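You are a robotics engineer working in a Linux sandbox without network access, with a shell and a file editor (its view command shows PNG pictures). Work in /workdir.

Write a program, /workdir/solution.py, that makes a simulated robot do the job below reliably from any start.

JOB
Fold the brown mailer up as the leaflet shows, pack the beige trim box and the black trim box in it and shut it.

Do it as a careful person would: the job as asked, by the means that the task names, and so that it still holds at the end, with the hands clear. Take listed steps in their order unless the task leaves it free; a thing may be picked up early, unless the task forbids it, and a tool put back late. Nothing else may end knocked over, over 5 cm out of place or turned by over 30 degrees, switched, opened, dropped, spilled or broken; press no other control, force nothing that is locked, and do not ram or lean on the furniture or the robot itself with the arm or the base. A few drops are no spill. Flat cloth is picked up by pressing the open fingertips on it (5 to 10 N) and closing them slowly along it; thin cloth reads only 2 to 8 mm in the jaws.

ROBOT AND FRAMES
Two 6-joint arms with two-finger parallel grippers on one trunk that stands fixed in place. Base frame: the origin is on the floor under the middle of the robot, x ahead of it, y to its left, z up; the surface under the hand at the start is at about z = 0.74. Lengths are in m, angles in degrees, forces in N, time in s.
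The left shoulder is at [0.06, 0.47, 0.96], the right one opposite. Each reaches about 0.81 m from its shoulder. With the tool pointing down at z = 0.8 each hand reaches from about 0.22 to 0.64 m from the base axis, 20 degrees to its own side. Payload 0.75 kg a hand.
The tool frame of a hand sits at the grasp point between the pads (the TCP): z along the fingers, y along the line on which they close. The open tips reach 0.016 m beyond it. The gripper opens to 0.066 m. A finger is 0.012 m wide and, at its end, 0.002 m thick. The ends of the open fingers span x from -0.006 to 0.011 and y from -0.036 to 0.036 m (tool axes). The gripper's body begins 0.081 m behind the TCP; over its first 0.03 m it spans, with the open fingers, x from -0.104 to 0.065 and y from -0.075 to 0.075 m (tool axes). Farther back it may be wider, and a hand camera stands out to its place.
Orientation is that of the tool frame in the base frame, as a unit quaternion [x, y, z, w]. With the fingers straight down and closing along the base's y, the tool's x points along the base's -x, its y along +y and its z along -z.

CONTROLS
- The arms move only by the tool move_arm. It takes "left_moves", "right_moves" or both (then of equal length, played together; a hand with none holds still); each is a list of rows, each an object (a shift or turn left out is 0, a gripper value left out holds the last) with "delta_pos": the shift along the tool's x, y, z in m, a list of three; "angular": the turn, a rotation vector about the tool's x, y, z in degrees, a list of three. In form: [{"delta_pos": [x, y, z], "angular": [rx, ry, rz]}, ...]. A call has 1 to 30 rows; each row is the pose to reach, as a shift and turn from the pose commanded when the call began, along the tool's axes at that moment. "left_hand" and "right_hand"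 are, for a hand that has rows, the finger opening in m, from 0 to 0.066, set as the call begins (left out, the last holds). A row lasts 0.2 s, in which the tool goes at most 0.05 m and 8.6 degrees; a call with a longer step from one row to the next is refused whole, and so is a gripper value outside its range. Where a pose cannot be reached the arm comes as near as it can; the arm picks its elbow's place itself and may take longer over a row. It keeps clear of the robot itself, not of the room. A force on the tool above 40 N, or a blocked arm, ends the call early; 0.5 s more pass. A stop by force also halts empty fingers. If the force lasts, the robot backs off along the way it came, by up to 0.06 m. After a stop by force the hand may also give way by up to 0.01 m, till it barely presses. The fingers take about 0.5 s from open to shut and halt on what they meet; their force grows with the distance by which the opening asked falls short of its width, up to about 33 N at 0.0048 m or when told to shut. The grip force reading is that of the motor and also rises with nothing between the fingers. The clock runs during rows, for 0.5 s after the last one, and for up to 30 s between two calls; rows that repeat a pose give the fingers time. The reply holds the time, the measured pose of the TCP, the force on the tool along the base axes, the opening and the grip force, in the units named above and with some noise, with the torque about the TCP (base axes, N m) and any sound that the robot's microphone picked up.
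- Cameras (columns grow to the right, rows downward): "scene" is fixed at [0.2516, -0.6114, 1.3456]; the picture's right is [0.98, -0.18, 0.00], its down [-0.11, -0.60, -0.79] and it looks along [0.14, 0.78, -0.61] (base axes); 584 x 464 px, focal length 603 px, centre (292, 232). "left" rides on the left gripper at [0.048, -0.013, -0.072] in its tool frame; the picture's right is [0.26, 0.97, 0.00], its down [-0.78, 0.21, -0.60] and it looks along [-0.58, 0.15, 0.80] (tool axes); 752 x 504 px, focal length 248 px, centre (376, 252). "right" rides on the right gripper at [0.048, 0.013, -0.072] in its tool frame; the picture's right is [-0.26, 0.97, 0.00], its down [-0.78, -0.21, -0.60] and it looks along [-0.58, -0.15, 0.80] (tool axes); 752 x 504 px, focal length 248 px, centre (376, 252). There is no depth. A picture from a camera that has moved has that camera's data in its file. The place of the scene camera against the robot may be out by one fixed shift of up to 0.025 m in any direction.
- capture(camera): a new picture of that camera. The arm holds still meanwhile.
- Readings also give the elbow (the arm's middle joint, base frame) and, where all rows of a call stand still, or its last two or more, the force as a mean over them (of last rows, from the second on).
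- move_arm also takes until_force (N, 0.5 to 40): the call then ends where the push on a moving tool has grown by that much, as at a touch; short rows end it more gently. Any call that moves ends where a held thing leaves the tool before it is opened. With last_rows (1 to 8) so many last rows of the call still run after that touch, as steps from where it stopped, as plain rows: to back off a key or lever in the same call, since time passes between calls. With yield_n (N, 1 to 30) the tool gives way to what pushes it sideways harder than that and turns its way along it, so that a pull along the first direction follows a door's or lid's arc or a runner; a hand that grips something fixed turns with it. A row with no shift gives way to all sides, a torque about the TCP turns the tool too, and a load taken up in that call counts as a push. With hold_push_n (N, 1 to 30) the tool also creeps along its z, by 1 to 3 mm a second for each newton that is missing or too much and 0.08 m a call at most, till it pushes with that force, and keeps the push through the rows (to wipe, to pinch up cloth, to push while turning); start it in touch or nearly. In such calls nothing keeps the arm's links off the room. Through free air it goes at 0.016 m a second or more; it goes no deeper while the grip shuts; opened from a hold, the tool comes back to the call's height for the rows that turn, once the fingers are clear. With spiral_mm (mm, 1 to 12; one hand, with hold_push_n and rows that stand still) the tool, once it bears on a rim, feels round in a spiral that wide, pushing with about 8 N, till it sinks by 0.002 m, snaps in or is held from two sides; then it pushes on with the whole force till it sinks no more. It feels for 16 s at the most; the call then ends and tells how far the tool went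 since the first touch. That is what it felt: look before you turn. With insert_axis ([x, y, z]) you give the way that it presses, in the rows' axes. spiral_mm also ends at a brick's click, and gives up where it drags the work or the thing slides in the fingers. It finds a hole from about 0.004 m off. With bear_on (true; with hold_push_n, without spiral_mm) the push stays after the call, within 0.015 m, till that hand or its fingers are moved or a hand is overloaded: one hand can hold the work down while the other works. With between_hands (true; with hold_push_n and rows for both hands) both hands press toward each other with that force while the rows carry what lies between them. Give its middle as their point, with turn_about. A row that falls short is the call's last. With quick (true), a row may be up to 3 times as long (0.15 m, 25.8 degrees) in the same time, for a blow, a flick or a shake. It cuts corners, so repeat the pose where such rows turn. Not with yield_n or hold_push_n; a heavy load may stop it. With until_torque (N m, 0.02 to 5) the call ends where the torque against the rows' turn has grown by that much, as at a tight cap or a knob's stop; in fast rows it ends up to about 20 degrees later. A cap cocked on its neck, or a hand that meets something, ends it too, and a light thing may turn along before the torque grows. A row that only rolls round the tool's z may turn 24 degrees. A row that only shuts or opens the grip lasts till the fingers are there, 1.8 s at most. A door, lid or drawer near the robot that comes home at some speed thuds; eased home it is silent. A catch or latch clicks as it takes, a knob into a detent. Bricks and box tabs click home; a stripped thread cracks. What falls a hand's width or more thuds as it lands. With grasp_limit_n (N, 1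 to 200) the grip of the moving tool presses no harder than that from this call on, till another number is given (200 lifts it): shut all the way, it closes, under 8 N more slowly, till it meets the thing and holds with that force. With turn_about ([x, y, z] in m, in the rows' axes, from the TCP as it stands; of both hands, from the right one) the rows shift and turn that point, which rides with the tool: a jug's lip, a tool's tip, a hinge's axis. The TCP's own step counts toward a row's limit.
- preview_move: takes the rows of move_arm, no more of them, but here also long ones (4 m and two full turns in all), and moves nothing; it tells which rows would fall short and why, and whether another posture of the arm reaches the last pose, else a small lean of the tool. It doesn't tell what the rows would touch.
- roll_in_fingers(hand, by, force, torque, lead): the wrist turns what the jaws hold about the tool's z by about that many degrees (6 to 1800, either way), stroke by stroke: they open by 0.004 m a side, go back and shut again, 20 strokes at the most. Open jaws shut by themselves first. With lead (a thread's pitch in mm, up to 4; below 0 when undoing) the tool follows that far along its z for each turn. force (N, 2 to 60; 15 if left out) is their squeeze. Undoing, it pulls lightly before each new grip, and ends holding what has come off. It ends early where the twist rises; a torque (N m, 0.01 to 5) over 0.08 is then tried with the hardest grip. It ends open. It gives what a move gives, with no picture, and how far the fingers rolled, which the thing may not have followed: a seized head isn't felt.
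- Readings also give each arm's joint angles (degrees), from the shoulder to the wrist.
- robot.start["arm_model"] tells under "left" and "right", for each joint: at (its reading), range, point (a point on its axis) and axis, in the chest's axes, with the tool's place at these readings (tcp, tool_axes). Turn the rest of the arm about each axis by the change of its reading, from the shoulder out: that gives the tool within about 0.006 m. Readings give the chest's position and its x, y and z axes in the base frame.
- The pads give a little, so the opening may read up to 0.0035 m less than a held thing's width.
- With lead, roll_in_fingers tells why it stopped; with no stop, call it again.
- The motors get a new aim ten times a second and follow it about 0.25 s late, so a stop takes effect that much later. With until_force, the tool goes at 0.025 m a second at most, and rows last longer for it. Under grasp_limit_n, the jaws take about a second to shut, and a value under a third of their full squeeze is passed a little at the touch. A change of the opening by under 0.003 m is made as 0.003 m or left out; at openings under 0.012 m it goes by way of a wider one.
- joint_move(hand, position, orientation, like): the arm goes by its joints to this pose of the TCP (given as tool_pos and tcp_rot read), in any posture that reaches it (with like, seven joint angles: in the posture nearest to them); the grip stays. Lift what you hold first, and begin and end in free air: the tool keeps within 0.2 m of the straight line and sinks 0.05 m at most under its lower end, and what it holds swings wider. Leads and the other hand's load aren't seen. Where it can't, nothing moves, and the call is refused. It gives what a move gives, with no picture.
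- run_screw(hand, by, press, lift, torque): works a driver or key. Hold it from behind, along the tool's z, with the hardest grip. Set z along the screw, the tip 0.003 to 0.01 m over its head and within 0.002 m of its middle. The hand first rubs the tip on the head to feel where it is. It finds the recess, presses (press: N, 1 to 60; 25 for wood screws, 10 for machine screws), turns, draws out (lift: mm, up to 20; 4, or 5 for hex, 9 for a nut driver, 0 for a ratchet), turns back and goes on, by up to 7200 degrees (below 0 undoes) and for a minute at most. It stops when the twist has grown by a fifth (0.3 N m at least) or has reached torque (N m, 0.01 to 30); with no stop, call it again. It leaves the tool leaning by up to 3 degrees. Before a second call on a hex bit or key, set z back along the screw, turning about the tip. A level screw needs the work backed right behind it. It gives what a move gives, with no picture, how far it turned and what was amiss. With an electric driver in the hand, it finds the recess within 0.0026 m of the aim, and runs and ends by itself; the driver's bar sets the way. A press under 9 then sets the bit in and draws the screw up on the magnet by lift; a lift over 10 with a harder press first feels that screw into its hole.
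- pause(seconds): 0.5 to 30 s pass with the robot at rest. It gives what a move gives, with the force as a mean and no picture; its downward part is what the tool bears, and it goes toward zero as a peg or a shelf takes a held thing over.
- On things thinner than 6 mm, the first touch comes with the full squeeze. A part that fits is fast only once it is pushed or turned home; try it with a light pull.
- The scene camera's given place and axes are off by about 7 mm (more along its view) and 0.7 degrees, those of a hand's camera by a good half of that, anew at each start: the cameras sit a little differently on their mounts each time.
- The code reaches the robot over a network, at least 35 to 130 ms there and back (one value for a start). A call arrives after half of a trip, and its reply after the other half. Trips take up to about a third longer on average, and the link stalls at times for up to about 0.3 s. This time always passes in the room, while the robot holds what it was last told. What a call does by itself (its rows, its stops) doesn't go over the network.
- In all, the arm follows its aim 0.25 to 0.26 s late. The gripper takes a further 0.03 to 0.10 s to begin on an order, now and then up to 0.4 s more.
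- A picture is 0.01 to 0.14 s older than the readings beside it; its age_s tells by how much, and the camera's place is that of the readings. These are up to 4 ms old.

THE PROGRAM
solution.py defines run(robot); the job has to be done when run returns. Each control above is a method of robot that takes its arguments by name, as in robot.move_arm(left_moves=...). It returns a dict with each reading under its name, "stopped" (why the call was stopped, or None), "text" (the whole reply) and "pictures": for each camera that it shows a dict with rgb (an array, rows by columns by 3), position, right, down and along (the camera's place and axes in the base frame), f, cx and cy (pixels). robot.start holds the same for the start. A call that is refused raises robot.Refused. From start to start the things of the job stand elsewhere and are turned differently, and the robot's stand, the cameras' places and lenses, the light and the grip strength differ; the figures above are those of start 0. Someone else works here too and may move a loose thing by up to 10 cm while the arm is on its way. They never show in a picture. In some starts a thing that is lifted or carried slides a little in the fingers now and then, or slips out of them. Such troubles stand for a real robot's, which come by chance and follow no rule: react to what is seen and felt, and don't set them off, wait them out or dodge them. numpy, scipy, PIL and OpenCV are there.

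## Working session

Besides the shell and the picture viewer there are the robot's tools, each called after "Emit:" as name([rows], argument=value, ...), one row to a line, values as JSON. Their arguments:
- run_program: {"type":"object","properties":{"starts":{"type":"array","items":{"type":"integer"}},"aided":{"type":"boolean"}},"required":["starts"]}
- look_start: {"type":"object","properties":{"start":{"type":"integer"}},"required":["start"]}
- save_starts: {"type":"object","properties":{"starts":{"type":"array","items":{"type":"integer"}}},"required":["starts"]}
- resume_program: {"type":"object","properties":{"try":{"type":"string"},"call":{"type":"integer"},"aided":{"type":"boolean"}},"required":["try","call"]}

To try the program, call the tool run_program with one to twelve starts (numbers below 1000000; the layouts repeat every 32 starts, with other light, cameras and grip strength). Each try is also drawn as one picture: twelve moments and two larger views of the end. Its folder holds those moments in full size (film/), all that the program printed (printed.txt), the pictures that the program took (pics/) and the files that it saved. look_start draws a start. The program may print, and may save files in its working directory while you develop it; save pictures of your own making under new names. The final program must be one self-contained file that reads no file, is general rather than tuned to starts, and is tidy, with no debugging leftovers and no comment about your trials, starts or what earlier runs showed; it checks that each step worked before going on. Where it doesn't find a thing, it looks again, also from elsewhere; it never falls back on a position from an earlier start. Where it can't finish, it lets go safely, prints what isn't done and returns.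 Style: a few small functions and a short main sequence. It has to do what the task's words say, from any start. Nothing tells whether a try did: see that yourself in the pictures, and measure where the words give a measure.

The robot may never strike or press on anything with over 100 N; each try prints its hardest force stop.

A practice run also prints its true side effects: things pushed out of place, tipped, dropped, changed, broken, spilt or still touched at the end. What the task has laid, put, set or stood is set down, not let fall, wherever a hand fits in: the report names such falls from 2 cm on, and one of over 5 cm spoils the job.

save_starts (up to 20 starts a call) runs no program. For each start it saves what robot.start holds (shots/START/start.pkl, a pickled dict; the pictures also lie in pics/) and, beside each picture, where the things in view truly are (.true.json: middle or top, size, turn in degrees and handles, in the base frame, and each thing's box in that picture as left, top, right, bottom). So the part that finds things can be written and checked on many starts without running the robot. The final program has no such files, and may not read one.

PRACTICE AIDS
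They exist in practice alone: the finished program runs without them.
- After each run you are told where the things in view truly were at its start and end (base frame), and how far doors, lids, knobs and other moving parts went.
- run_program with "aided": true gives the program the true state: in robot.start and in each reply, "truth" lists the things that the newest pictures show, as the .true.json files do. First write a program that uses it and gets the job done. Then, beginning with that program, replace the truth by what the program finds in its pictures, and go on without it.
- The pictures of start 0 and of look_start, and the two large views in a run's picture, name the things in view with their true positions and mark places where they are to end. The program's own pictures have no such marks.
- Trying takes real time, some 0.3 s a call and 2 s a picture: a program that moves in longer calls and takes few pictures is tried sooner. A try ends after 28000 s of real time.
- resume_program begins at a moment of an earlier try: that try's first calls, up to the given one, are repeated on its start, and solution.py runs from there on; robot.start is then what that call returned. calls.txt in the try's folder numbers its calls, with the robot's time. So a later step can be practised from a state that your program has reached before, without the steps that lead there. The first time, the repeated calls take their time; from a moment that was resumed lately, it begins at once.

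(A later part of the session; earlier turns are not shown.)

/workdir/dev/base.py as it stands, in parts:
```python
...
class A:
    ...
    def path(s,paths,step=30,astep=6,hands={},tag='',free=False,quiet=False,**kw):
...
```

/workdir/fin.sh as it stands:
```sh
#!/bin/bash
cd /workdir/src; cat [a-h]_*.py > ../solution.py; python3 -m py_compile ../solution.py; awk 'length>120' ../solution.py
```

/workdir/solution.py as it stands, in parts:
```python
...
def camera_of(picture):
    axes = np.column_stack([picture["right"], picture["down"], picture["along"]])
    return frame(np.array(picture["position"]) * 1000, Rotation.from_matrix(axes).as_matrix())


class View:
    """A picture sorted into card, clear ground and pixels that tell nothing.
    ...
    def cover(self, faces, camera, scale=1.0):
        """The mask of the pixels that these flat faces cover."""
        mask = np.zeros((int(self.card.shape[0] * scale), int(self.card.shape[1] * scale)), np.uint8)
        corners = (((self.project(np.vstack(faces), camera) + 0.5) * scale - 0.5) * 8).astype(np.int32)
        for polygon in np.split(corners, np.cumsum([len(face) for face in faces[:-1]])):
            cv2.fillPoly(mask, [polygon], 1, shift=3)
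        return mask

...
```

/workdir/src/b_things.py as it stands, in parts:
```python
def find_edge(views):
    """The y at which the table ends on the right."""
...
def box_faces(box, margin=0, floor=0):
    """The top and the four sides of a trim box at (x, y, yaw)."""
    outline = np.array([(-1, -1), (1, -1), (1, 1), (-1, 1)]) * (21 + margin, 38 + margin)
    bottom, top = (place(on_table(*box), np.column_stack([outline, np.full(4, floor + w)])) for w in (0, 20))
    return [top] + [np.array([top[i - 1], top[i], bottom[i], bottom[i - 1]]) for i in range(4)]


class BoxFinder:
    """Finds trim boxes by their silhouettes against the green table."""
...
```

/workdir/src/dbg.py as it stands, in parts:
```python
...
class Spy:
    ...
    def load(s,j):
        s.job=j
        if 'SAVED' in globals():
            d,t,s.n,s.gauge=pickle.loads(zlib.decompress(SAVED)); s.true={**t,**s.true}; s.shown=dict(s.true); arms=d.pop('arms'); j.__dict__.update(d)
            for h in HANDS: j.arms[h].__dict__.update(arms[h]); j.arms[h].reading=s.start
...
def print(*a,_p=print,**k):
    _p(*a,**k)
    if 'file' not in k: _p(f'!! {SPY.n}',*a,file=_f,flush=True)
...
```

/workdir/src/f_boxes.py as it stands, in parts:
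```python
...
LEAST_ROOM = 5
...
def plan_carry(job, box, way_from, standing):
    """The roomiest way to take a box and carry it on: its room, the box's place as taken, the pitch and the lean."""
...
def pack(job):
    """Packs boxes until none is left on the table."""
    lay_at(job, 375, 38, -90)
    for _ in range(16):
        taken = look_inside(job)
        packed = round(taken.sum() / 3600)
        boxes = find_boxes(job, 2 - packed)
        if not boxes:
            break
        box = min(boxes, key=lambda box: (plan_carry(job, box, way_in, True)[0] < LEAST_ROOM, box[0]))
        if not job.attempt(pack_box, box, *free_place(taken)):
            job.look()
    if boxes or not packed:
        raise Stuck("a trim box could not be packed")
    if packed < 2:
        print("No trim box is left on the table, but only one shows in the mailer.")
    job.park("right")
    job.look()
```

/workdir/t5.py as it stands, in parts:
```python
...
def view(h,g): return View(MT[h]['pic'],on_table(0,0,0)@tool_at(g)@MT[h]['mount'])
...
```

View /workdir/inside_m.png

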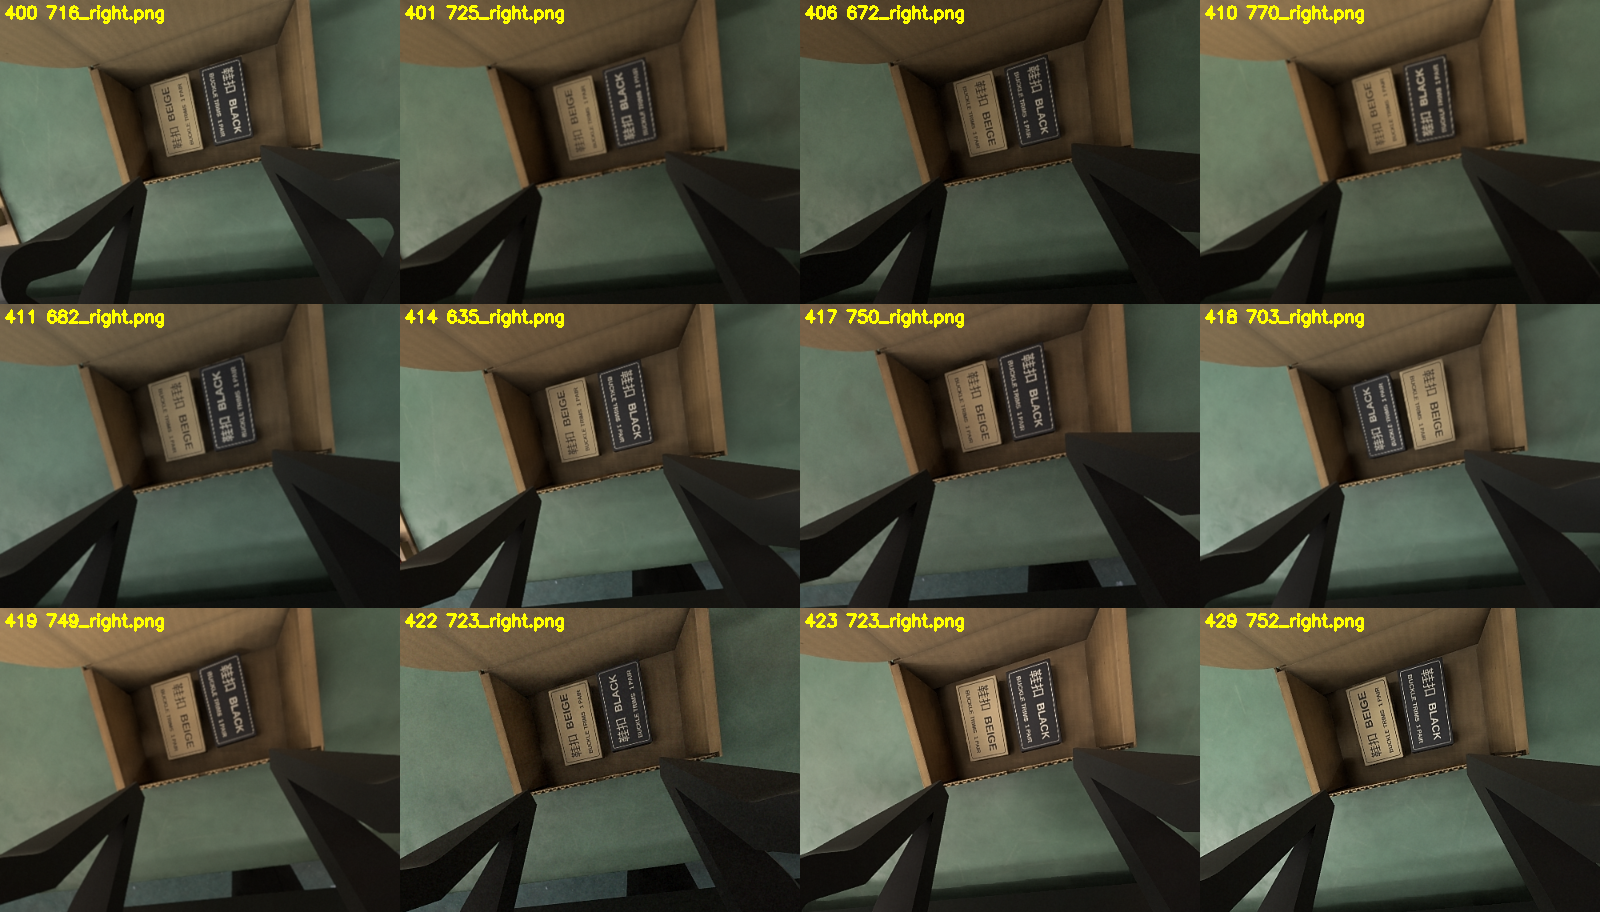

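View /workdir/ends_m.png

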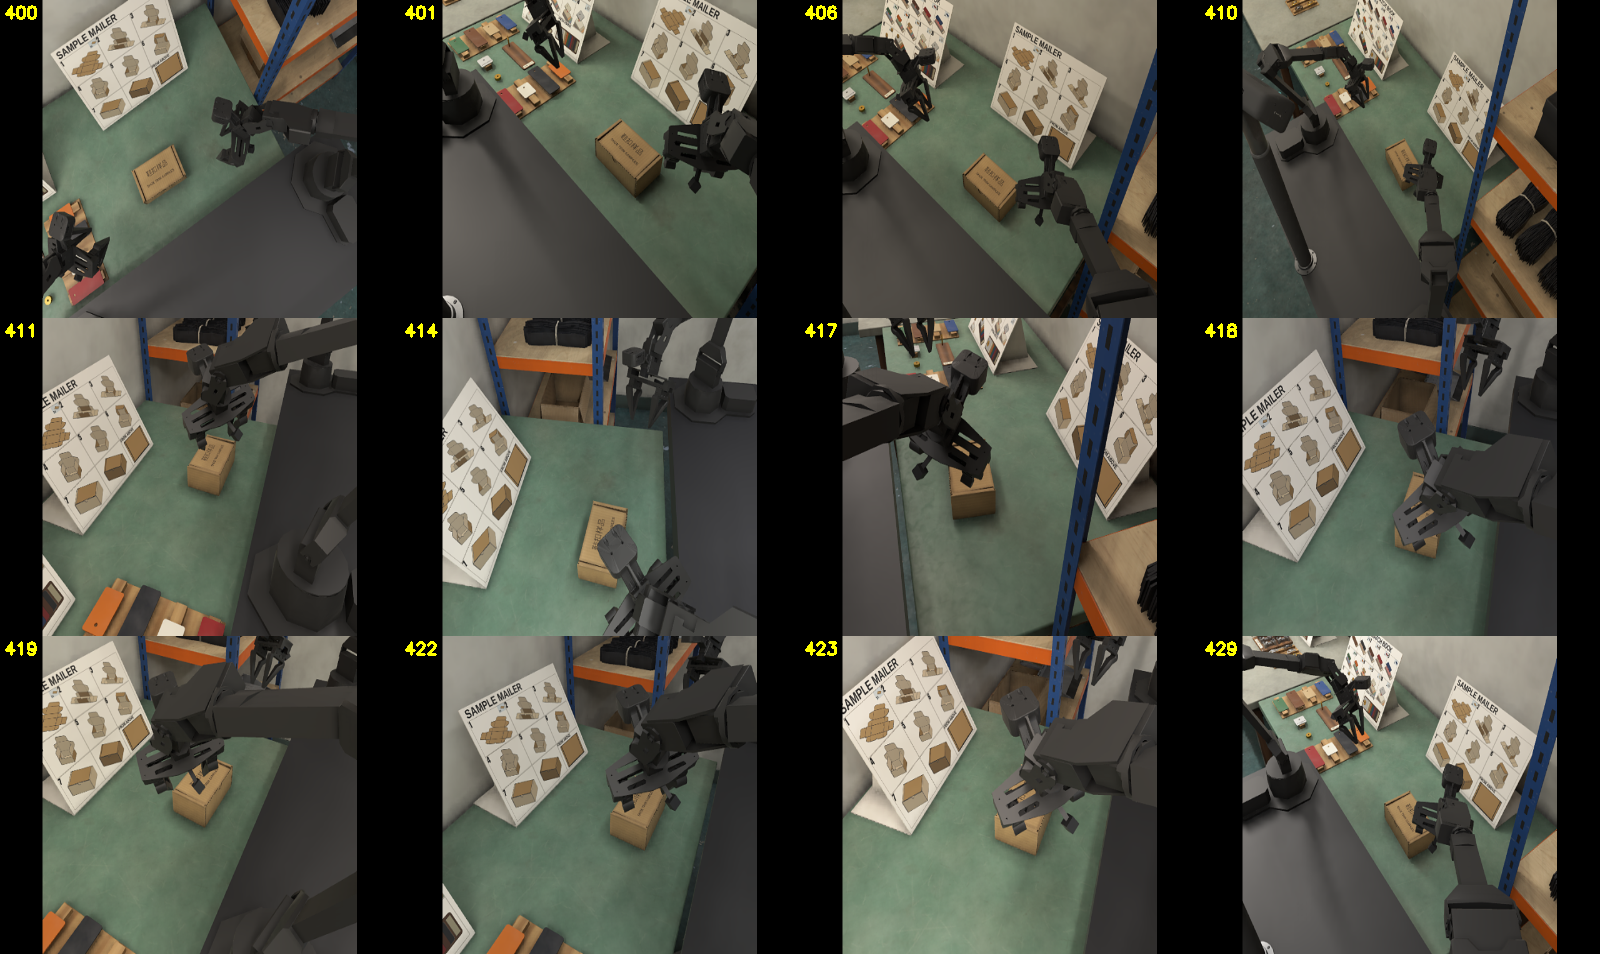

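```bash
cd /workdir && head -c 1200 runs/124_start400/calls.txt; echo; grep -n -i "grasp_limit" runs/124_start400/calls.txt | cut -c1-200 | tail -20; echo; cat src/b_things.py
```

```text
1 0.8 s joint_move
2 1.6 s joint_move
3 7.2 s move_arm
4 9.8 s move_arm
5 13.0 s move_arm
6 13.8 s move_arm
7 14.6 s move_arm
8 14.7 s capture
9 14.8 s capture
10 17.3 s move_arm
11 18.7 s move_arm
12 23.9 s move_arm
13 25.1 s pause
14 25.1 s capture
15 27.9 s move_arm
16 29.0 s pause
17 29.1 s capture
18 33.1 s move_arm
19 34.1 s pause
20 34.2 s capture
21 40.2 s move_arm
22 42.4 s move_arm
23 43.5 s pause
24 43.5 s capture
25 48.9 s move_arm
26 50.0 s pause
27 50.1 s capture
28 56.1 s move_arm
29 57.0 s move_arm
30 58.1 s pause
31 58.2 s capture
32 62.4 s move_arm
33 63.5 s pause
34 63.6 s capture
35 69.5 s move_arm
36 75.3 s move_arm
37 76.9 s move_arm
38 78.0 s pause
39 78.1 s capture
40 84.1 s move_arm
41 85.1 s move_arm
42 86.1 s pause
43 86.2 s capture
44 91.2 s move_arm
45 92.3 s pause
46 92.3 s capture
47 95.7 s move_arm
48 96.8 s pause
49 96.9 s capture
50 100.4 s move_arm
51 101.5 s pause
52 101.6 s capture
53 106.8 s move_arm
54 107.8 s pause
55 107.9 s capture
56 110.3 s move_arm
57 111.3 s pause
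58 111.4 s capture
59 115.2 s move_arm
60 116.3 s pause
61 116.3 s capture
62 122.3 s move_arm
63 124.7 s move_arm
64 125.8 s pause
65 125.9 s capture
66 131.1 s move_arm
67 1



def find_edge(views):
    """The y at which the table ends on the right."""
    balance = np.zeros(450)
    for view in views:
        x, y = view.ground()
        strip = view.unhidden & (abs(x - 560) < 80)
        balance += np.histogram(-y[strip], 450, (100, 550), weights=view.table[strip] - 0.5)[0]
    return -100.0 - np.argmax(np.cumsum(balance))


def box_faces(box, margin=0, floor=0):
    """The top and the four sides of a trim box at (x, y, yaw)."""
    outline = np.array([(-1, -1), (1, -1), (1, 1), (-1, 1)]) * (21 + margin, 38 + margin)
    bottom, top = (place(on_table(*box), np.column_stack([outline, np.full(4, floor + w)])) for w in (0, 20))
    return [top] + [np.array([top[i - 1], top[i], bottom[i], bottom[i - 1]]) for i in range(4)]


class BoxFinder:
    """Finds trim boxes by their silhouettes against the green table."""

    def __init__(self, views, mailer, edge):
        self.views, self.votes = views, []
        card = card_faces(panel_frames([mailer[name] for name in STATE]))
        for view in views:
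            x, y = view.ground()
            covered = cv2.dilate(view.cover(card, view.camera), np.ones((7, 7)))
            told = view.unhidden & (covered == 0) & (x > 235) & (y > edge + 3)
            bare = view.table & (view.tint < np.median(view.tint[view.table]) / 2)
            self.votes.append(halved(told * np.where(bare, -1, ~view.table | view.dark)))

    def tally(self, faces):
        """The votes for a box, the votes against it and the pixels within a silhouette."""
        within = np.concatenate([vote[view.cover(faces, view.camera, 0.5) > 0]
                                 for view, vote in zip(self.views, self.votes)])
        return np.array([within[within > 0].sum(), -within[within < 0].sum(), len(within) + 1])

    def score(self, box):
        faces = box_faces(box)
        return sum(view.overlap(faces, view.camera, vote) for view, vote in zip(self.views, self.votes))

    def fit(self, x, y):
        """The box near a place that fits best."""
        box = max((np.array([x, y, yaw], float) for yaw in range(0, 180, 15)), key=self.score)
        for size in (8, 8, 8, 4, 4, 4, 2, 2, 1):
            for step in np.eye(3) * size:
                box = max((box + k * step for k in (0, -1, 1, -2, 2)), key=self.score)
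        return box

    def is_box(self, box):
        """Whether a silhouette is filled, with bare table round it."""
        inside = self.tally(box_faces(box))
        ring = self.tally(box_faces(box, 14)) - self.tally(box_faces(box, 4))
        return inside[0] > max(0.35 * inside[2], 3 * inside[1]) and ring[1] > max(0.35 * ring[2], 2 * ring[0])

    def boxes(self):
        """The boxes within the right hand's reach, two at the most."""
        grid = np.stack(np.meshgrid(np.arange(240, 660, 4), np.arange(-440, 280, 4), TABLE + 12), axis=-1)[:, :, 0]
        pixels = [view.project(grid, view.camera) / 2 for view in self.views]
        untried, found = np.linalg.norm(grid - shoulder("right"), axis=2) < 780, []
        while len(found) < 2:
            plan = cv2.blur(sum(map(sample, self.votes, pixels)), (8, 8)) * untried
            if plan.max() < 0.3:
                break
            seed = grid.reshape(-1, 3)[plan.argmax(), :2]
            untried &= np.linalg.norm(grid[..., :2] - seed, axis=2) > 28
            box = self.fit(*seed)
            if self.is_box(box):
                found.append(box)
                for view, vote in zip(self.views, self.votes):
                    vote[(view.cover(box_faces(box, 4), view.camera, 0.5) > 0) & (vote > 0)] = 0
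        return found


FLOOR_U, FLOOR_V = np.arange(-78, 79), np.arange(-48, 53)


def boxes_inside(view, where):
    """For each u across the mailer's floor, the length along v that the boxes' printed tops take up."""
    grid = np.dstack(np.meshgrid(FLOOR_U, FLOOR_V, 23))
    plan = cv2.GaussianBlur(sample(np.exp(view.shade), view.project(place(where, grid), view.camera)), (0, 0), 0.6)
    lines = cv2.morphologyEx(plan, cv2.MORPH_GRADIENT, np.ones((3, 3))) > 0.17 * np.percentile(plan, 80)
    filled = cv2.morphologyEx(np.pad(np.uint8(lines), 12), cv2.MORPH_CLOSE, np.ones((11, 11)))
    return cv2.morphologyEx(filled, cv2.MORPH_OPEN, np.ones((19, 19)))[12:-12, 12:-12].sum(axis=0)
```

```bash
cd /workdir && cat src/c_arms.py
```

```text
# ---------------------------------------------------------------- moving

STIFFNESS = np.array([80, 230, 235, 50, 70, 28.0])  # of the joints, in N m / rad
FRICTION = np.array([0.27, 0.1, 0.45, 0.17, 0.18, 0.33])  # by how much each joint trails its aim
LOAD_FRICTION = np.array([0, 0.085, 0, 0, 0, 0])  # and how that grows with each N m that it bears
DOWN = np.array([[0, -1, 0], [-1, 0, 0], [0, 0, -1.0]])
NO_PUSH = (0, 0, 0)
OPEN = 66

# A fingertip's place, the tool's axes, the push to exert, and how far along the tool's y that fingertip lies.
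Goal = namedtuple("Goal", "point axes push y", defaults=(NO_PUSH, 0))


def tilted(lean=0, pitch=0, roll=0, swing=0):
    """Tool axes in the mailer's frame: the wrist leans to +u and pitches to -v; unrolled, the jaws shut along u."""
    return turn(z=swing) @ turn(x=pitch) @ turn(y=lean) @ DOWN @ turn(z=roll)


def fingertip(y=0):
    return np.array([2.5, y, 16])


def tool_at(goal):
    """The tool's frame for a goal."""
    return frame(goal.point - goal.axes @ fingertip(goal.y), goal.axes)


def moved(where, goal):
    return Goal(place(where, goal.point), where[:3, :3] @ goal.axes, where[:3, :3] @ goal.push, goal.y)


def shifted(goal, u=0, v=0, w=0, push=NO_PUSH):
    return Goal(np.add(goal.point, (u, v, w)), goal.axes, push, goal.y)


def strides(a, b):
    """How many of the longest rows lie between two tool frames."""
    step = np.linalg.inv(a) @ b
    return max(np.linalg.norm(step[:3, 3]) / 48, np.linalg.norm(turn_of(step[:3, :3])) / 8.3)


def row_for(step):
    return {"delta_pos": list(step[:3, 3] / 1000), "angular": list(turn_of(step[:3, :3]))}


def weight_moments(hand, joints):
    """The moment of the arm's own weight about each joint, in N m."""
    tool, points, axes = chain(hand, joints)
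    masses = ((0.9, points[2], 2), (0.5, points[3], 3), (0.7, place(tool, (-15, 0, -105)), 6))
    return sum(0.00981 * kg * np.cross(at - points, axes)[:, 2] * (np.arange(6) < count) for kg, at, count in masses)


class Arm:
    """One arm: what is known of its errors, and where it was last sent."""

    def __init__(self, hand, start):
        self.hand, self.reading = hand, start
        self.zero = np.zeros(6)  # true joint angles less those read
        self.mount = np.linalg.inv(self.read_tool()) @ camera_of(start["pictures"][hand])
        self.servo = np.tile([0, -0.4, 1], (6, 1))  # for each joint: offset, share of the weight, scale of the friction
        self.doubt = np.tile(np.diag([0.25, 0.15, 0.25]) ** 2, (6, 1, 1))
        self.heading = np.zeros(6)
        self.skew = 0.0  # the lean at which both open fingertips are level
        self.pictures, self.bright = 0, 0  # how many it took, and in how many each pixel showed more than a finger
        self.casts = []
        self.restart()

    def restart(self):
        """Takes the measured pose for the aim."""
        self.sent, self.joints = self.read_tool(), self.read_joints()
        self.give, self.push = np.zeros(6), np.zeros(3)

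    def read_tool(self):
        axes = Rotation.from_quat(self.reading[f"{self.hand}_tcp_rot"]).as_matrix()
        return frame(np.array(self.reading[f"{self.hand}_tool_pos"]) * 1000, axes)

    def read_joints(self):
        return np.delete(self.reading[f"{self.hand}_joint angles"], 2)

    def opening(self):
        return self.reading[f"{self.hand}_opening"] * 1000

    def tool(self):
        return chain(self.hand, self.read_joints() + self.zero)[0]

    def aim(self):
        return chain(self.hand, self.joints + self.zero)[0]

    def solve(self, tool):
        joints = joints_for(self.hand, tool)
        if joints is None:
            raise Missed(f"the {self.hand} hand cannot reach")
        return joints - self.zero

    def between(self, goal, share):
        """The goal that lies this share of the way from the present aim to another."""
        aim = self.aim()
        axes = aim[:3, :3] @ turn(*turn_of(aim[:3, :3].T @ goal.axes) * share)
        point = place(aim, fingertip(goal.y))
        return Goal(point + (goal.point - point) * share, axes, self.push + (goal.push - self.push) * share, goal.y)

    def rows_needed(self, goal, step):
        aim = self.aim()
        distance = np.linalg.norm(goal.point - place(aim, fingertip(goal.y)))
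        angle = np.linalg.norm(turn_of(aim[:3, :3].T @ goal.axes))
        swing = abs(self.solve(tool_at(goal)) - self.joints).max()
        return max(distance / step, angle / 6, min(swing, 120) / 8, np.linalg.norm(goal.push - self.push) / 3.5)

    def lag_terms(self):
        load = weight_moments(self.hand, self.joints)
        friction = self.heading * (FRICTION + LOAD_FRICTION * abs(load))
        return np.column_stack([np.ones(6), np.degrees(load / STIFFNESS), friction])

    def learn(self):
        """Learns from where the joints came to rest in free air (a Kalman filter for each)."""
        terms = self.lag_terms()
        self.doubt[:, 0, 0] += 0.1 ** 2
        spread = np.einsum("jab,jb->ja", self.doubt, terms)
        gain = spread / (np.sum(spread * terms, axis=1, keepdims=True) + 0.15 ** 2)
        self.servo = self.servo + gain * np.clip(self.joints - self.read_joints(), -1.2, 1.2)[:, None]
        self.doubt = self.doubt - gain[:, :, None] * spread[:, None]
        self.joints = self.read_joints()

    def command(self, goal):
        """Advances the aim to a goal, and gives the pose to send for it, allowing for softness and friction."""
        joints = self.solve(tool_at(goal))
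        _, points, axes = chain(self.hand, joints + self.zero)
        give = np.degrees(np.cross(axes, goal.point - points) @ goal.push / 1000 / STIFFNESS)
        self.heading = np.clip(self.heading + (joints + give - self.joints - self.give) / 0.12, -1, 1)
        self.joints, self.give, self.push = joints, give, goal.push
        return chain(self.hand, joints + give + np.sum(self.servo * self.lag_terms(), axis=1))[0]


class Robot:
    """Both arms. Goals are given in the frame `where`, which is the mailer's once that is found."""

    def __init__(self, robot):
        self.robot, self.where = robot, on_table(0, 0, -90)
        self.clicks, self.carrying, self.busy = 0, False, "left"
        self.arms = {hand: Arm(hand, robot.start) for hand in HANDS}

    def call(self, control, **arguments):
        try:
            reply = getattr(self.robot, control)(**arguments)
        except self.robot.Refused as refusal:
            raise Missed(str(refusal)) from refusal
        self.clicks += reply["text"].count("click")
        for arm in self.arms.values():
            arm.reading = reply
        return reply

    def anchor(self, hand):
        """Makes the commanded pose, from which all rows are counted, the measured one."""
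        arm = self.arms[hand]
        arm.sent = arm.read_tool()
        with suppress(Missed):
            self.call("joint_move", hand=hand, position=list(arm.sent[:3, 3] / 1000),
                      orientation=list(Rotation.from_matrix(arm.sent[:3, :3]).as_quat()),
                      like=list(arm.reading[f"{hand}_joint angles"]))

    def pause(self, seconds=1):
        self.call("pause", seconds=seconds)

    def picture(self, hand):
        arm = self.arms[hand]
        view = View(self.robot.capture(camera=hand)["pictures"][hand], arm.tool() @ arm.mount, arm.casts)
        arm.pictures, arm.bright = arm.pictures + 1, arm.bright + np.uint16((view.clear | view.card) & ~view.dark)
        view.unhidden = cv2.erode(np.uint8(arm.bright > 0.12 * arm.pictures), np.ones((5, 5))) > 0
        return view

    def tip(self, hand, y=0):
        """Where a fingertip truly is."""
        return place(np.linalg.inv(self.where) @ self.arms[hand].tool(), fingertip(y))

    def aim(self, hand, y=0):
        """The goal that a hand was last sent to, without its push."""
        aim = np.linalg.inv(self.where) @ self.arms[hand].aim()
        return Goal(place(aim, fingertip(y)), aim[:3, :3], NO_PUSH, y)

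    def within_reach(self, hand, goal):
        """The goal, with the wrist leant towards the shoulder as far as is needed to reach it."""
        home = place(np.linalg.inv(self.where), shoulder(hand))
        axis = unit(np.cross((0, 0, 1), home - goal.point))
        for angle in range(0, 46, 2):
            leant = goal._replace(axes=turn(*axis * angle) @ goal.axes)
            if np.linalg.norm(place(tool_at(leant), (0, 0, -HAND)) - home) < 580:
                break
        return leant

    def send(self, poses, opening=None, grip=200):
        """Sends rows of poses. Card that gives way between the fingers halts them; then the rest is sent again."""
        arguments = {} if opening is None else {"grasp_limit_n": grip}
        lead_in = np.linspace(0, 1, int(max(strides(self.arms[hand].sent, poses[hand][0]) for hand in poses)) + 2)[1:-1]
        poses = {hand: [part_way(self.arms[hand].sent, part[0], share) for share in lead_in] + part
                 for hand, part in poses.items()}
        for hand, part in poses.items():
            arguments[f"{hand}_moves"] = [row_for(step) for step in np.linalg.inv(self.arms[hand].sent) @ part]
            if opening is not None:
                arguments[f"{hand}_hand"] = min(opening, OPEN) / 1000
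            self.arms[hand].sent, self.busy = part[-1], hand
        reply = self.call("move_arm", **arguments)
        if reply["stopped"]:
            done = int((re.findall(r"row (\d+)", reply["stopped"]) or [1])[0]) - 1
            aims = {hand: poses[hand][done] if hand in poses else arm.sent for hand, arm in self.arms.items()}
            for hand in HANDS:
                self.anchor(hand)
            if "left the tool" not in reply["stopped"] or self.carrying:
                raise Missed(reply["stopped"])
            self.send({hand: [aim, aim] for hand, aim in aims.items()})
            self.send({hand: part[done:] for hand, part in poses.items()}, opening, grip)
        for hand in poses:
            if f"{hand} hand out of reach" in reply["text"]:
                self.anchor(hand)
                if strides(self.arms[hand].sent, poses[hand][-1]) > 1.2:
                    raise Missed(f"the {hand} hand fell short")

    def play(self, paths, step=30, **jaws):
        """Leads one or both hands in straight lines through their goals."""
        poses = {hand: [] for hand in paths}
        for goals in zip(*paths.values()):
            legs = [(self.arms[hand], moved(self.where, goal)) for hand, goal in zip(paths, goals)]
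            count = int(max(arm.rows_needed(goal, step) for arm, goal in legs) + 0.999) or 1
            for arm, goal in legs:
                poses[arm.hand] += [arm.command(g) for g in [arm.between(goal, (i + 1) / count) for i in range(count)]]
        for first in range(0, max(map(len, poses.values())), 26):
            self.send({hand: poses[hand][first:first + 26] for hand in paths}, **jaws)

    def move(self, hand, *goals, **options):
        self.play({hand: goals}, **options)

    def jaws(self, hand, opening, grip=200):
        self.send({hand: [self.arms[hand].sent]}, opening, grip)

    def reach(self, hand, goal, **options):
        """Goes straight to a goal in free air. Until the fingertip is there, it backs off and comes in again."""
        arm = self.arms[hand]
        learnt, came_from = arm.servo.copy(), self.aim(hand, goal.y).point - goal.point
        run_up = shifted(goal, *came_from * min(1, 15 / (np.linalg.norm(came_from) + 1)))
        for allowed, way in ((1.8, []), (1.8, [run_up]), (2.5, [run_up]), (5, [run_up])):
            self.move(hand, *way, goal, goal, **options)
            arm.learn()
            if np.linalg.norm(self.tip(hand, goal.y) - goal.point) < allowed:
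                return
        arm.servo = learnt
        raise Missed(f"the {hand} hand is held up")

    def travel(self, hand, *goals, **options):
        """Goes through free air, turning each joint evenly from goal to goal."""
        arm, way, back = self.arms[hand], [], np.linalg.inv(self.where)
        joints = arm.joints
        for goal in goals:
            target = arm.solve(tool_at(moved(self.where, goal)))
            for share in np.linspace(0, 1, int(abs(target - joints).max() / 4) + 2)[1:]:
                tool = back @ chain(hand, joints + (target - joints) * share + arm.zero)[0]
                way.append(Goal(place(tool, fingertip()), tool[:3, :3]))
            joints = target
        self.move(hand, *way, way[-1], step=35, **options)
        arm.learn()

    def bear_on(self, hand, goal, force):
        """Feels for a surface at about a goal's height, and stays pressing on it."""
        self.move(hand, shifted(goal, w=-1), step=3)
        self.move(hand, shifted(goal, w=self.tip(hand, goal.y)[2] - goal.point[2], push=(0, 0, -force)))

    def press(self, hand, goal, force, above=60):
        """Comes down on a place with the shut fingers and stays pressing on it."""
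        goal = self.within_reach(hand, goal)
        self.travel(hand, shifted(goal, w=above), opening=0)
        self.reach(hand, shifted(goal, w=10))
        self.bear_on(hand, goal, force)

    def relax(self, hand):
        """Takes most of the push off, staying where the fingertip is."""
        self.move(hand, self.aim(hand)._replace(point=self.tip(hand), push=(0, 0, -3)))

    def pinch(self, hand, grip=20):
        """Shuts the jaws on one layer of card."""
        self.jaws(hand, 0, grip)
        if not 0.7 < self.arms[hand].opening() < 5:
            raise Missed("the card is not in the jaws")

    def lift(self, hand, height=100):
        """Takes the push off and rises straight to a height."""
        here = self.aim(hand)._replace(point=self.tip(hand))
        self.move(hand, shifted(here, w=2), shifted(here, w=max(height - here.point[2], 5)))
```

```bash
cd /workdir && for s in 400 419; do echo == $s; python3 - <<EOF
import glob,os,json
d='runs/124_start$s'
calls=[l.split() for l in open(d+'/calls.txt') if l[0].isdigit()]
jm=[c[0] for c in calls if c[3]=='joint_move']
print('joint moves',jm)
names=sorted((os.path.basename(p) for p in glob.glob(d+'/pics/*right.png')),key=lambda n:int(n.split('_')[0]))
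for n in names:
    k=int(n.split('_')[0])
    if ($s==400 and k>600) or ($s==419 and 100<k<260):
        j=json.load(open(d+'/pics/'+n[:-4]+'.json')); j=j.get('camera',j)
        print(n,[round(x,3) for x in j['position']])
EOF
done; sed -n 1,120p src/b_sight.py
```

```text
== 400
joint moves ['1', '2', '585', '589']
607_right.png [0.24, -0.226, 1.023]
623_right.png [0.245, -0.234, 1.025]
627_right.png [0.326, 0.02, 0.971]
631_right.png [0.298, -0.135, 1.094]
635_right.png [0.235, -0.135, 1.046]
639_right.png [0.271, -0.409, 0.911]
653_right.png [0.244, -0.23, 1.026]
657_right.png [0.323, 0.02, 0.971]
661_right.png [0.297, -0.135, 1.094]
664_right.png [0.235, -0.133, 1.046]
669_right.png [0.34, -0.39, 0.912]
686_right.png [0.326, 0.02, 0.974]
690_right.png [0.298, -0.134, 1.096]
693_right.png [0.235, -0.135, 1.045]
697_right.png [0.473, -0.357, 0.909]
716_right.png [0.325, 0.021, 0.972]
720_right.png [0.297, -0.135, 1.097]
723_right.png [0.237, -0.135, 1.046]
728_right.png [0.245, -0.232, 1.024]
752_right.png [0.244, -0.232, 1.023]
773_right.png [0.245, -0.231, 1.024]
795_right.png [0.245, -0.231, 1.024]
816_right.png [0.245, -0.231, 1.023]
838_right.png [0.245, -0.232, 1.025]
== 419
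joint moves ['1', '2', '105', '109', '147', '151', '504', '505', '579', '580']
102_right.png [0.305, -0.015, 0.895]
105_right.png [0.302, 0.086, 0.92]
109_right.png [0.259, 0.046, 0.929]
112_right.png [0.202, -0.122, 1.026]
116_right.png [0.3, -0.142, 1.098]
119_right.png [0.237, -0.141, 1.046]
124_right.png [0.315, -0.162, 0.915]
139_right.png [0.298, -0.143, 1.098]
142_right.png [0.237, -0.141, 1.048]
147_right.png [0.314, -0.22, 0.914]
165_right.png [0.297, -0.143, 1.098]
168_right.png [0.238, -0.141, 1.048]
186_right.png [0.299, -0.142, 1.099]
189_right.png [0.238, -0.141, 1.048]
194_right.png [0.52, -0.066, 0.915]
211_right.png [0.298, -0.142, 1.097]
215_right.png [0.238, -0.142, 1.046]
220_right.png [0.204, -0.127, 1.024]
240_right.png [0.215, -0.184, 1.022]
256_right.png [0.217, -0.18, 1.023]


# ---------------------------------------------------------------- seeing

CREASES = list(PANELS)[1:]
POSE = ["x", "y", "yaw"]
STATE = POSE + CREASES
CAMERA_SLACK = [1.5] * 3 + [0.3] * 3
TABLE_HUE = (-0.16, 0, -0.17)  # the logarithms of its red, green and blue over its green


def carriers(name):
    """The creases that move a panel."""
    return [] if name == "base" else [name] + carriers(PANELS[name].parent)


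MOVED_BY = np.vstack([[[c in carriers(name) for c in CREASES]] * len(RIMS[name][0]) for name in PANELS])
CUT = np.concatenate([panel_at(points + np.cross(ways, (0, 0, 1.5))) < 0 for points, ways in RIMS.values()])


def camera_of(picture):
    axes = np.column_stack([picture["right"], picture["down"], picture["along"]])
    return frame(np.array(picture["position"]) * 1000, Rotation.from_matrix(axes).as_matrix())


class View:
    """A picture sorted into card, clear ground and pixels that tell nothing.

    casts holds the colour casts of this camera's pictures so far, and this one's is added.
    """

    def __init__(self, picture, camera, casts):
        self.unhidden = None  # the pixels that the hand's own fingers leave free
        self.camera, self.focal = camera, picture["f"]
        self.middle = np.array([picture["cx"], picture["cy"]]) - 0.5
        colours = cv2.GaussianBlur(picture["rgb"].astype(np.float32), (0, 0), 0.7) + 4
        self.shade = np.log(colours[..., 1])
        self.dark = self.shade < np.percentile(self.shade, 75) - 0.6
        casts += self.cast(colours)
        red, green, blue = cv2.split(np.float32(colours / np.exp(np.median(casts or [0], axis=0))))
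        self.warmth, self.tint = red - green, np.log(red / green)
        self.card = (self.tint > 0.07) & (blue < 0.85 * green) & (green > 25)
        self.table = (self.tint < -0.04) & (blue < 0.97 * green) & (green > 30)
        self.clear = self.table | (~self.card & (green > 125))
        self.vote = halved(self.card.astype(np.float32) - self.clear)

    def cast(self, colours):
        """How far the table's hue is off its usual green, if enough of it shows."""
        x, y = self.ground()
        lit = colours[~self.dark & (abs(x - 400) < 170) & (abs(y - 110) < 310)]
        if len(lit) < 5000:
            return []
        hues = np.log(lit / lit[:, 1:2])
        return [np.median(hues[hues[:, 0] < np.percentile(hues[:, 0], 10) + 0.12], axis=0) - TABLE_HUE]

    def project(self, points, camera):
        local = (points - camera[:3, 3]) @ camera[:3, :3]
        return local[..., :2] * self.focal / np.maximum(local[..., 2:], 15) + self.middle

    def ground(self):
        """The x and the y at which each pixel's ray meets the table's plane."""
        pixels = np.dstack(np.indices(self.shade.shape)[::-1])
        rays = np.dstack([(pixels - self.middle) / self.focal, np.ones(self.shade.shape)]) @ self.camera[:3, :3].T
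        reach = (TABLE - self.camera[2, 3]) / np.minimum(rays[..., 2], -1e-3)
        return [self.camera[i, 3] + rays[..., i] * reach for i in (0, 1)]

    def cover(self, faces, camera, scale=1.0):
        """The mask of the pixels that these flat faces cover."""
        mask = np.zeros((int(self.card.shape[0] * scale), int(self.card.shape[1] * scale)), np.uint8)
        corners = (((self.project(np.vstack(faces), camera) + 0.5) * scale - 0.5) * 8).astype(np.int32)
        for polygon in np.split(corners, np.cumsum([len(face) for face in faces[:-1]])):
            cv2.fillPoly(mask, [polygon], 1, shift=3)
        return mask

    def overlap(self, faces, camera, vote):
        mask = self.cover(faces, camera, 0.5)
        return cv2.mean(vote, mask)[0] * cv2.countNonZero(mask)


def halved(image):
    return cv2.resize(image.astype(np.float32), None, fx=0.5, fy=0.5, interpolation=cv2.INTER_AREA)


def sample(image, pixels, order=1):
    return map_coordinates(image, [pixels[..., 1], pixels[..., 0]], order=order, mode="constant")


def panel_frames(state):
    base = on_table(*state[:3])
    return {name: base @ where for name, where in folded(dict(zip(CREASES, state[3:]))).items()}


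def card_faces(frames):
    return [face for name in PANELS for face in place(frames[name], FACES[name])]


def in_sight(points, frames, eye):
    """Which of these points no panel hides from an eye."""
    places = np.array(list(frames.values()))
    local = (np.vstack([eye, points]) - places[:, None, :3, 3]) @ places[:, :3, :3] - (0, 0, CARD / 2)
    start, ends = local[:, :1], local[:, 1:]
    share = start[..., 2:] / (start[..., 2:] - ends[..., 2:] + 1e-9)
    hits = panel_at(start + (ends - start) * share) == np.arange(len(places))[:, None]
    return ~np.any(hits & (share[..., 0] > 0) & (share[..., 0] < 0.995), axis=0)


class Match:
    """Fits the mailer's place and creases, and each camera's small error, to some views.

    The unknowns are the entries of STATE followed by a twist for each camera.
    """

    def __init__(self, views, guess, spread, slack):
        self.views = views
        self.guess = np.concatenate([[guess[name] for name in STATE], np.zeros(6 * len(views))])
        self.spread = np.concatenate([[spread.get(name, 0.01) for name in STATE], np.tile(slack, len(views))])
        self.best = self.guess.copy()
        self.share, self.count, self.weight = 0.0, 0, None

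    def camera(self, i, values):
```

```bash
cd /workdir && sed -n '583,640p' runs/124_start400/calls.txt | tr '\n' ';' ; echo; sed -n '116,156p' runs/124_start419/calls.txt | tr '\n' ';'; python3 - <<'EOF'
import cv2,numpy as np
rows=[]
for s,ns in ((400,(631,639,661,669)),(419,(116,124,139,147))):
    r=[]
    for n in ns:
        im=cv2.imread(f'runs/124_start{s}/pics/{n}_right.png'); im=cv2.resize(im[0:380,126:626],(400,304))
        cv2.putText(im,f'{s} {n}',(4,18),0,0.55,(0,255,255),2); r.append(im)
    rows.append(np.hstack(r))
cv2.imwrite('slip_m.png',np.vstack(rows))
EOF
```

```text
583 1208.5 s move_arm;584 1213.1 s move_arm;585 1213.9 s joint_move;586 1215.9 s move_arm;587 1216.8 s move_arm;588 1221.2 s move_arm;589 1222.0 s joint_move;590 1223.0 s move_arm;591 1223.8 s move_arm;592 1225.0 s move_arm;593 1225.1 s capture;594 1225.2 s capture;595 1231.2 s move_arm;596 1235.6 s move_arm;597 1236.4 s move_arm;598 1236.5 s capture;599 1242.3 s move_arm;600 1245.3 s move_arm;601 1246.1 s move_arm;602 1246.2 s capture;603 1249.4 s move_arm;604 1250.2 s move_arm;605 1250.3 s capture;606 1256.7 s move_arm;607 1258.9 s move_arm;608 1259.7 s move_arm;609 1259.8 s capture;610 1261.0 s move_arm;611 1262.4 s move_arm;612 1263.4 s move_arm;613 1265.8 s move_arm;614 1267.2 s move_arm;615 1271.0 s move_arm;616 1273.1 s move_arm;617 1274.1 s move_arm;618 1275.5 s move_arm;619 1277.1 s move_arm;620 1278.9 s move_arm;621 1279.7 s move_arm;622 1281.3 s move_arm;623 1282.5 s move_arm;624 1284.9 s move_arm;625 1285.8 s move_arm;626 1285.9 s capture;627 1292.0 s move_arm;628 1295.0 s move_arm;629 1295.7 s move_arm;630 1295.8 s capture;631 1299.0 s move_arm;632 1299.8 s move_arm;633 1299.9 s capture;634 1306.3 s move_arm;635 1312.0 s move_arm;636 1312.8 s move_arm;637 1312.9 s capture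;638 1314.2 s move_arm;639 1315.3 s move_arm;640 1316.7 s move_arm;
116 217.9 s capture;117 224.0 s move_arm;118 225.1 s move_arm;119 225.9 s move_arm;120 226.0 s capture;121 227.2 s move_arm;122 228.4 s move_arm;123 229.7 s move_arm;124 231.1 s move_arm;125 232.0 s move_arm;126 234.4 s move_arm;127 235.4 s move_arm;128 236.5 s move_arm;129 237.7 s move_arm;130 239.3 s move_arm;131 240.3 s move_arm;132 241.4 s move_arm;133 242.6 s move_arm;134 247.4 s move_arm;135 249.2 s move_arm;136 249.3 s capture;137 252.5 s move_arm;138 253.3 s move_arm;139 253.3 s capture;140 267.0 s move_arm;141 270.1 s move_arm;142 271.5 s move_arm;143 273.0 s move_arm;144 274.0 s move_arm;145 275.9 s move_arm;146 277.3 s move_arm;147 278.1 s joint_move;148 280.1 s move_arm;149 280.9 s move_arm;150 286.3 s move_arm;151 287.1 s joint_move;152 288.1 s move_arm;153 291.8 s move_arm;154 293.9 s move_arm;155 293.9 s capture;156 297.1 s move_arm;
```

View /workdir/slip_m.png

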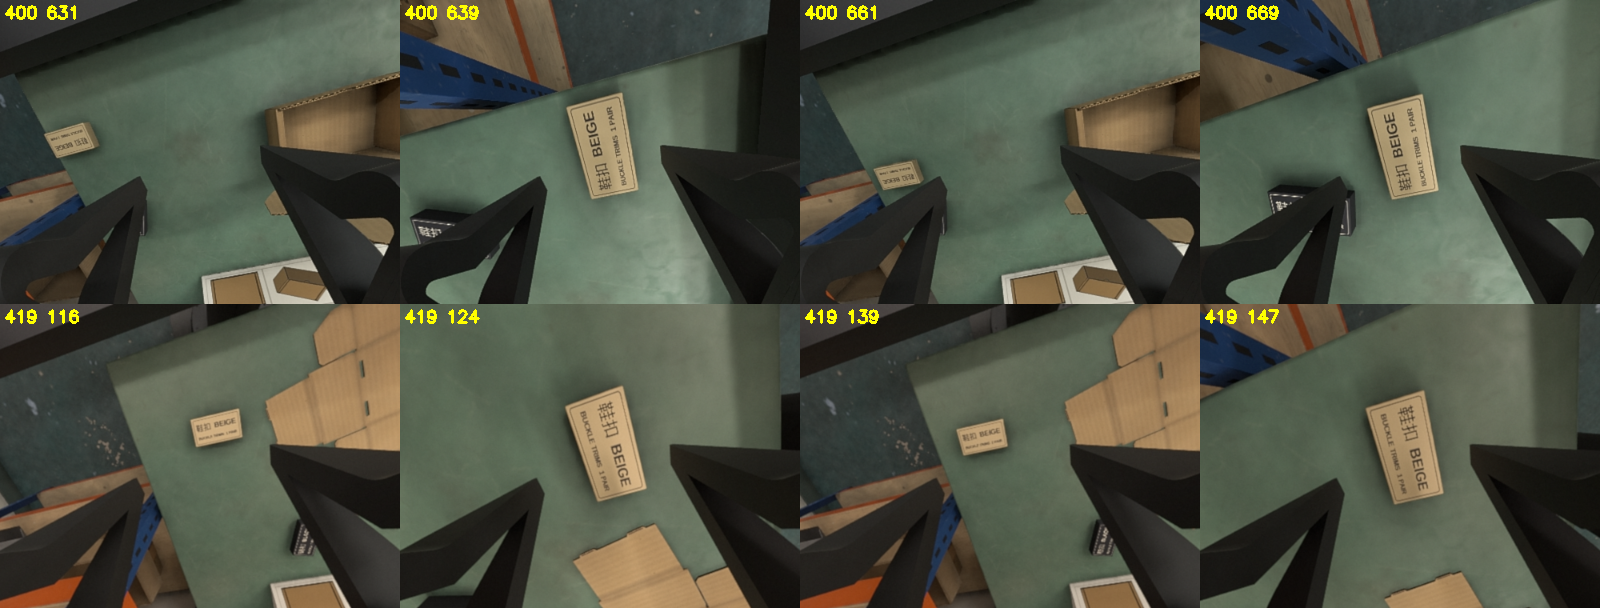

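```bash
cd /workdir && cp solution.py final_v2.py && cp -r src src_bak7 && python3 - <<'EOF'
import re
p='src/b_things.py'; s=open(p).read()
s=s.replace('''    def boxes(self):
        """The boxes within the right hand's reach, two at the most."""''','''    def darkness(self, box):
        """The share of a box's top that is dark."""
        top = box_faces(box)[:1]
        dark = np.concatenate([view.dark[view.unhidden & (view.cover(top, view.camera) > 0)] for view in self.views])
        return dark.sum() / (len(dark) + 1)

    def boxes(self):
        """The boxes within the right hand's reach, two at the most, the beige one first."""''')
s=s.replace('''                    vote[(view.cover(box_faces(box, 4), view.camera, 0.5) > 0) & (vote > 0)] = 0
        return found''','''                    vote[(view.cover(box_faces(box, 4), view.camera, 0.5) > 0) & (vote > 0)] = 0
        return sorted(found, key=self.darkness)''')
open(p,'w').write(s)
p='src/f_boxes.py'; s=open(p).read()
s=s.replace('''box = min(boxes, key=lambda box: (plan_carry(job, box, way_in, True)[0] < LEAST_ROOM, box[0]))''','''box = min(boxes, key=lambda box: plan_carry(job, box, way_in, True)[0] < LEAST_ROOM)''')
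open(p,'w').write(s)
EOF
./fin.sh; diff final_v2.py solution.py; cat > t24.py <<'EOF'
import glob,os,json,numpy as np,cv2,sys
import solution as S
for d in sorted(glob.glob('runs/124_start*')):
    names=sorted((os.path.basename(p) for p in glob.glob(d+'/pics/*right.png')),key=lambda n:int(n.split('_')[0]))
    pics=[]
    for n in names:
        j=json.load(open(d+'/pics/'+n[:-4]+'.json')); j=j.get('camera',j); pics.append((n,j))
    # first survey pair
    i=next(k for k,(n,j) in enumerate(pics) if j['position'][2]>1.08 and k>8)
    bright=0;casts=[];views=[]
    for k,(n,j) in enumerate(pics[:i+2]):
        j=dict(j,rgb=cv2.imread(d+'/pics/'+n)[...,::-1])
        v=S.View(j,S.camera_of(j),casts); bright=bright+np.uint16((v.clear|v.card)&~v.dark)
        v.unhidden=cv2.erode(np.uint8(bright>0.12*(k+1)),np.ones((5,5)))>0; views.append(v)
    views=views[-2:]
    m=dict(S.FLAT,x=340,y=400,yaw=-90,**{'left tabs':0,'right tabs':0})
    f=S.BoxFinder(views,m,S.find_edge(views))
    print(d[-3:],[(np.round(b).tolist(),round(f.darkness(b),2)) for b in f.boxes()])
EOF
python3 t24.py
```

```text
538a539,544
>     def darkness(self, box):
>         """The share of a box's top that is dark."""
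>         top = box_faces(box)[:1]
>         dark = np.concatenate([view.dark[view.unhidden & (view.cover(top, view.camera) > 0)] for view in self.views])
>         return dark.sum() / (len(dark) + 1)
> 
540c546
<         """The boxes within the right hand's reach, two at the most."""
---
>         """The boxes within the right hand's reach, two at the most, the beige one first."""
555c561
<         return found
---
>         return sorted(found, key=self.darkness)
1644c1650
<         box = min(boxes, key=lambda box: (plan_carry(job, box, way_in, True)[0] < LEAST_ROOM, box[0]))
---
>         box = min(boxes, key=lambda box: plan_carry(job, box, way_in, True)[0] < LEAST_ROOM)
400 [([496.0, -96.0, 33.0], np.float64(0.01)), ([458.0, -332.0, 63.0], np.float64(0.47))]
401 [([290.0, -247.0, 54.0], np.float64(0.01)), ([552.0, -140.0, 156.0], np.float64(0.32))]
406 [([327.0, -119.0, 164.0], np.float64(0.0)), ([517.0, -174.0, 41.0], np.float64(0.47))]
410 [([308.0, -140.0, 13.0], np.float64(0.0)), ([432.0, -89.0, 11.0], np.float64(0.26))]
411 [([260.0, -104.0, 75.0], np.float64(0.0)), ([462.0, -104.0, 32.0], np.float64(0.42))]
414 [([265.0, -322.0, 150.0], np.float64(0.01)), ([420.0, -260.0, 97.0], np.float64(0.53))]
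417 [([260.0, -13.0, 178.0], np.float64(0.0)), ([430.0, -154.0, 174.0], np.float64(0.46))]
418 [([555.0, -152.0, 150.0], np.float64(0.0)), ([432.0, -134.0, 157.0], np.float64(0.45))]
419 [([325.0, -142.0, 180.0], np.float64(0.0)), ([572.0, -8.0, 75.0], np.float64(0.28))]
422 [([430.0, -230.0, 30.0], np.float64(0.0)), ([532.0, -228.0, 71.0], np.float64(0.51))]
423 [([290.0, -190.0, 77.0], np.float64(0.03)), ([389.0, -221.0, 56.0], np.float64(0.69))]
429 [([380.0, -124.0, 106.0], np.float64(0.02)), ([520.0, -78.0, 52.0], np.float64(0.5))]
```

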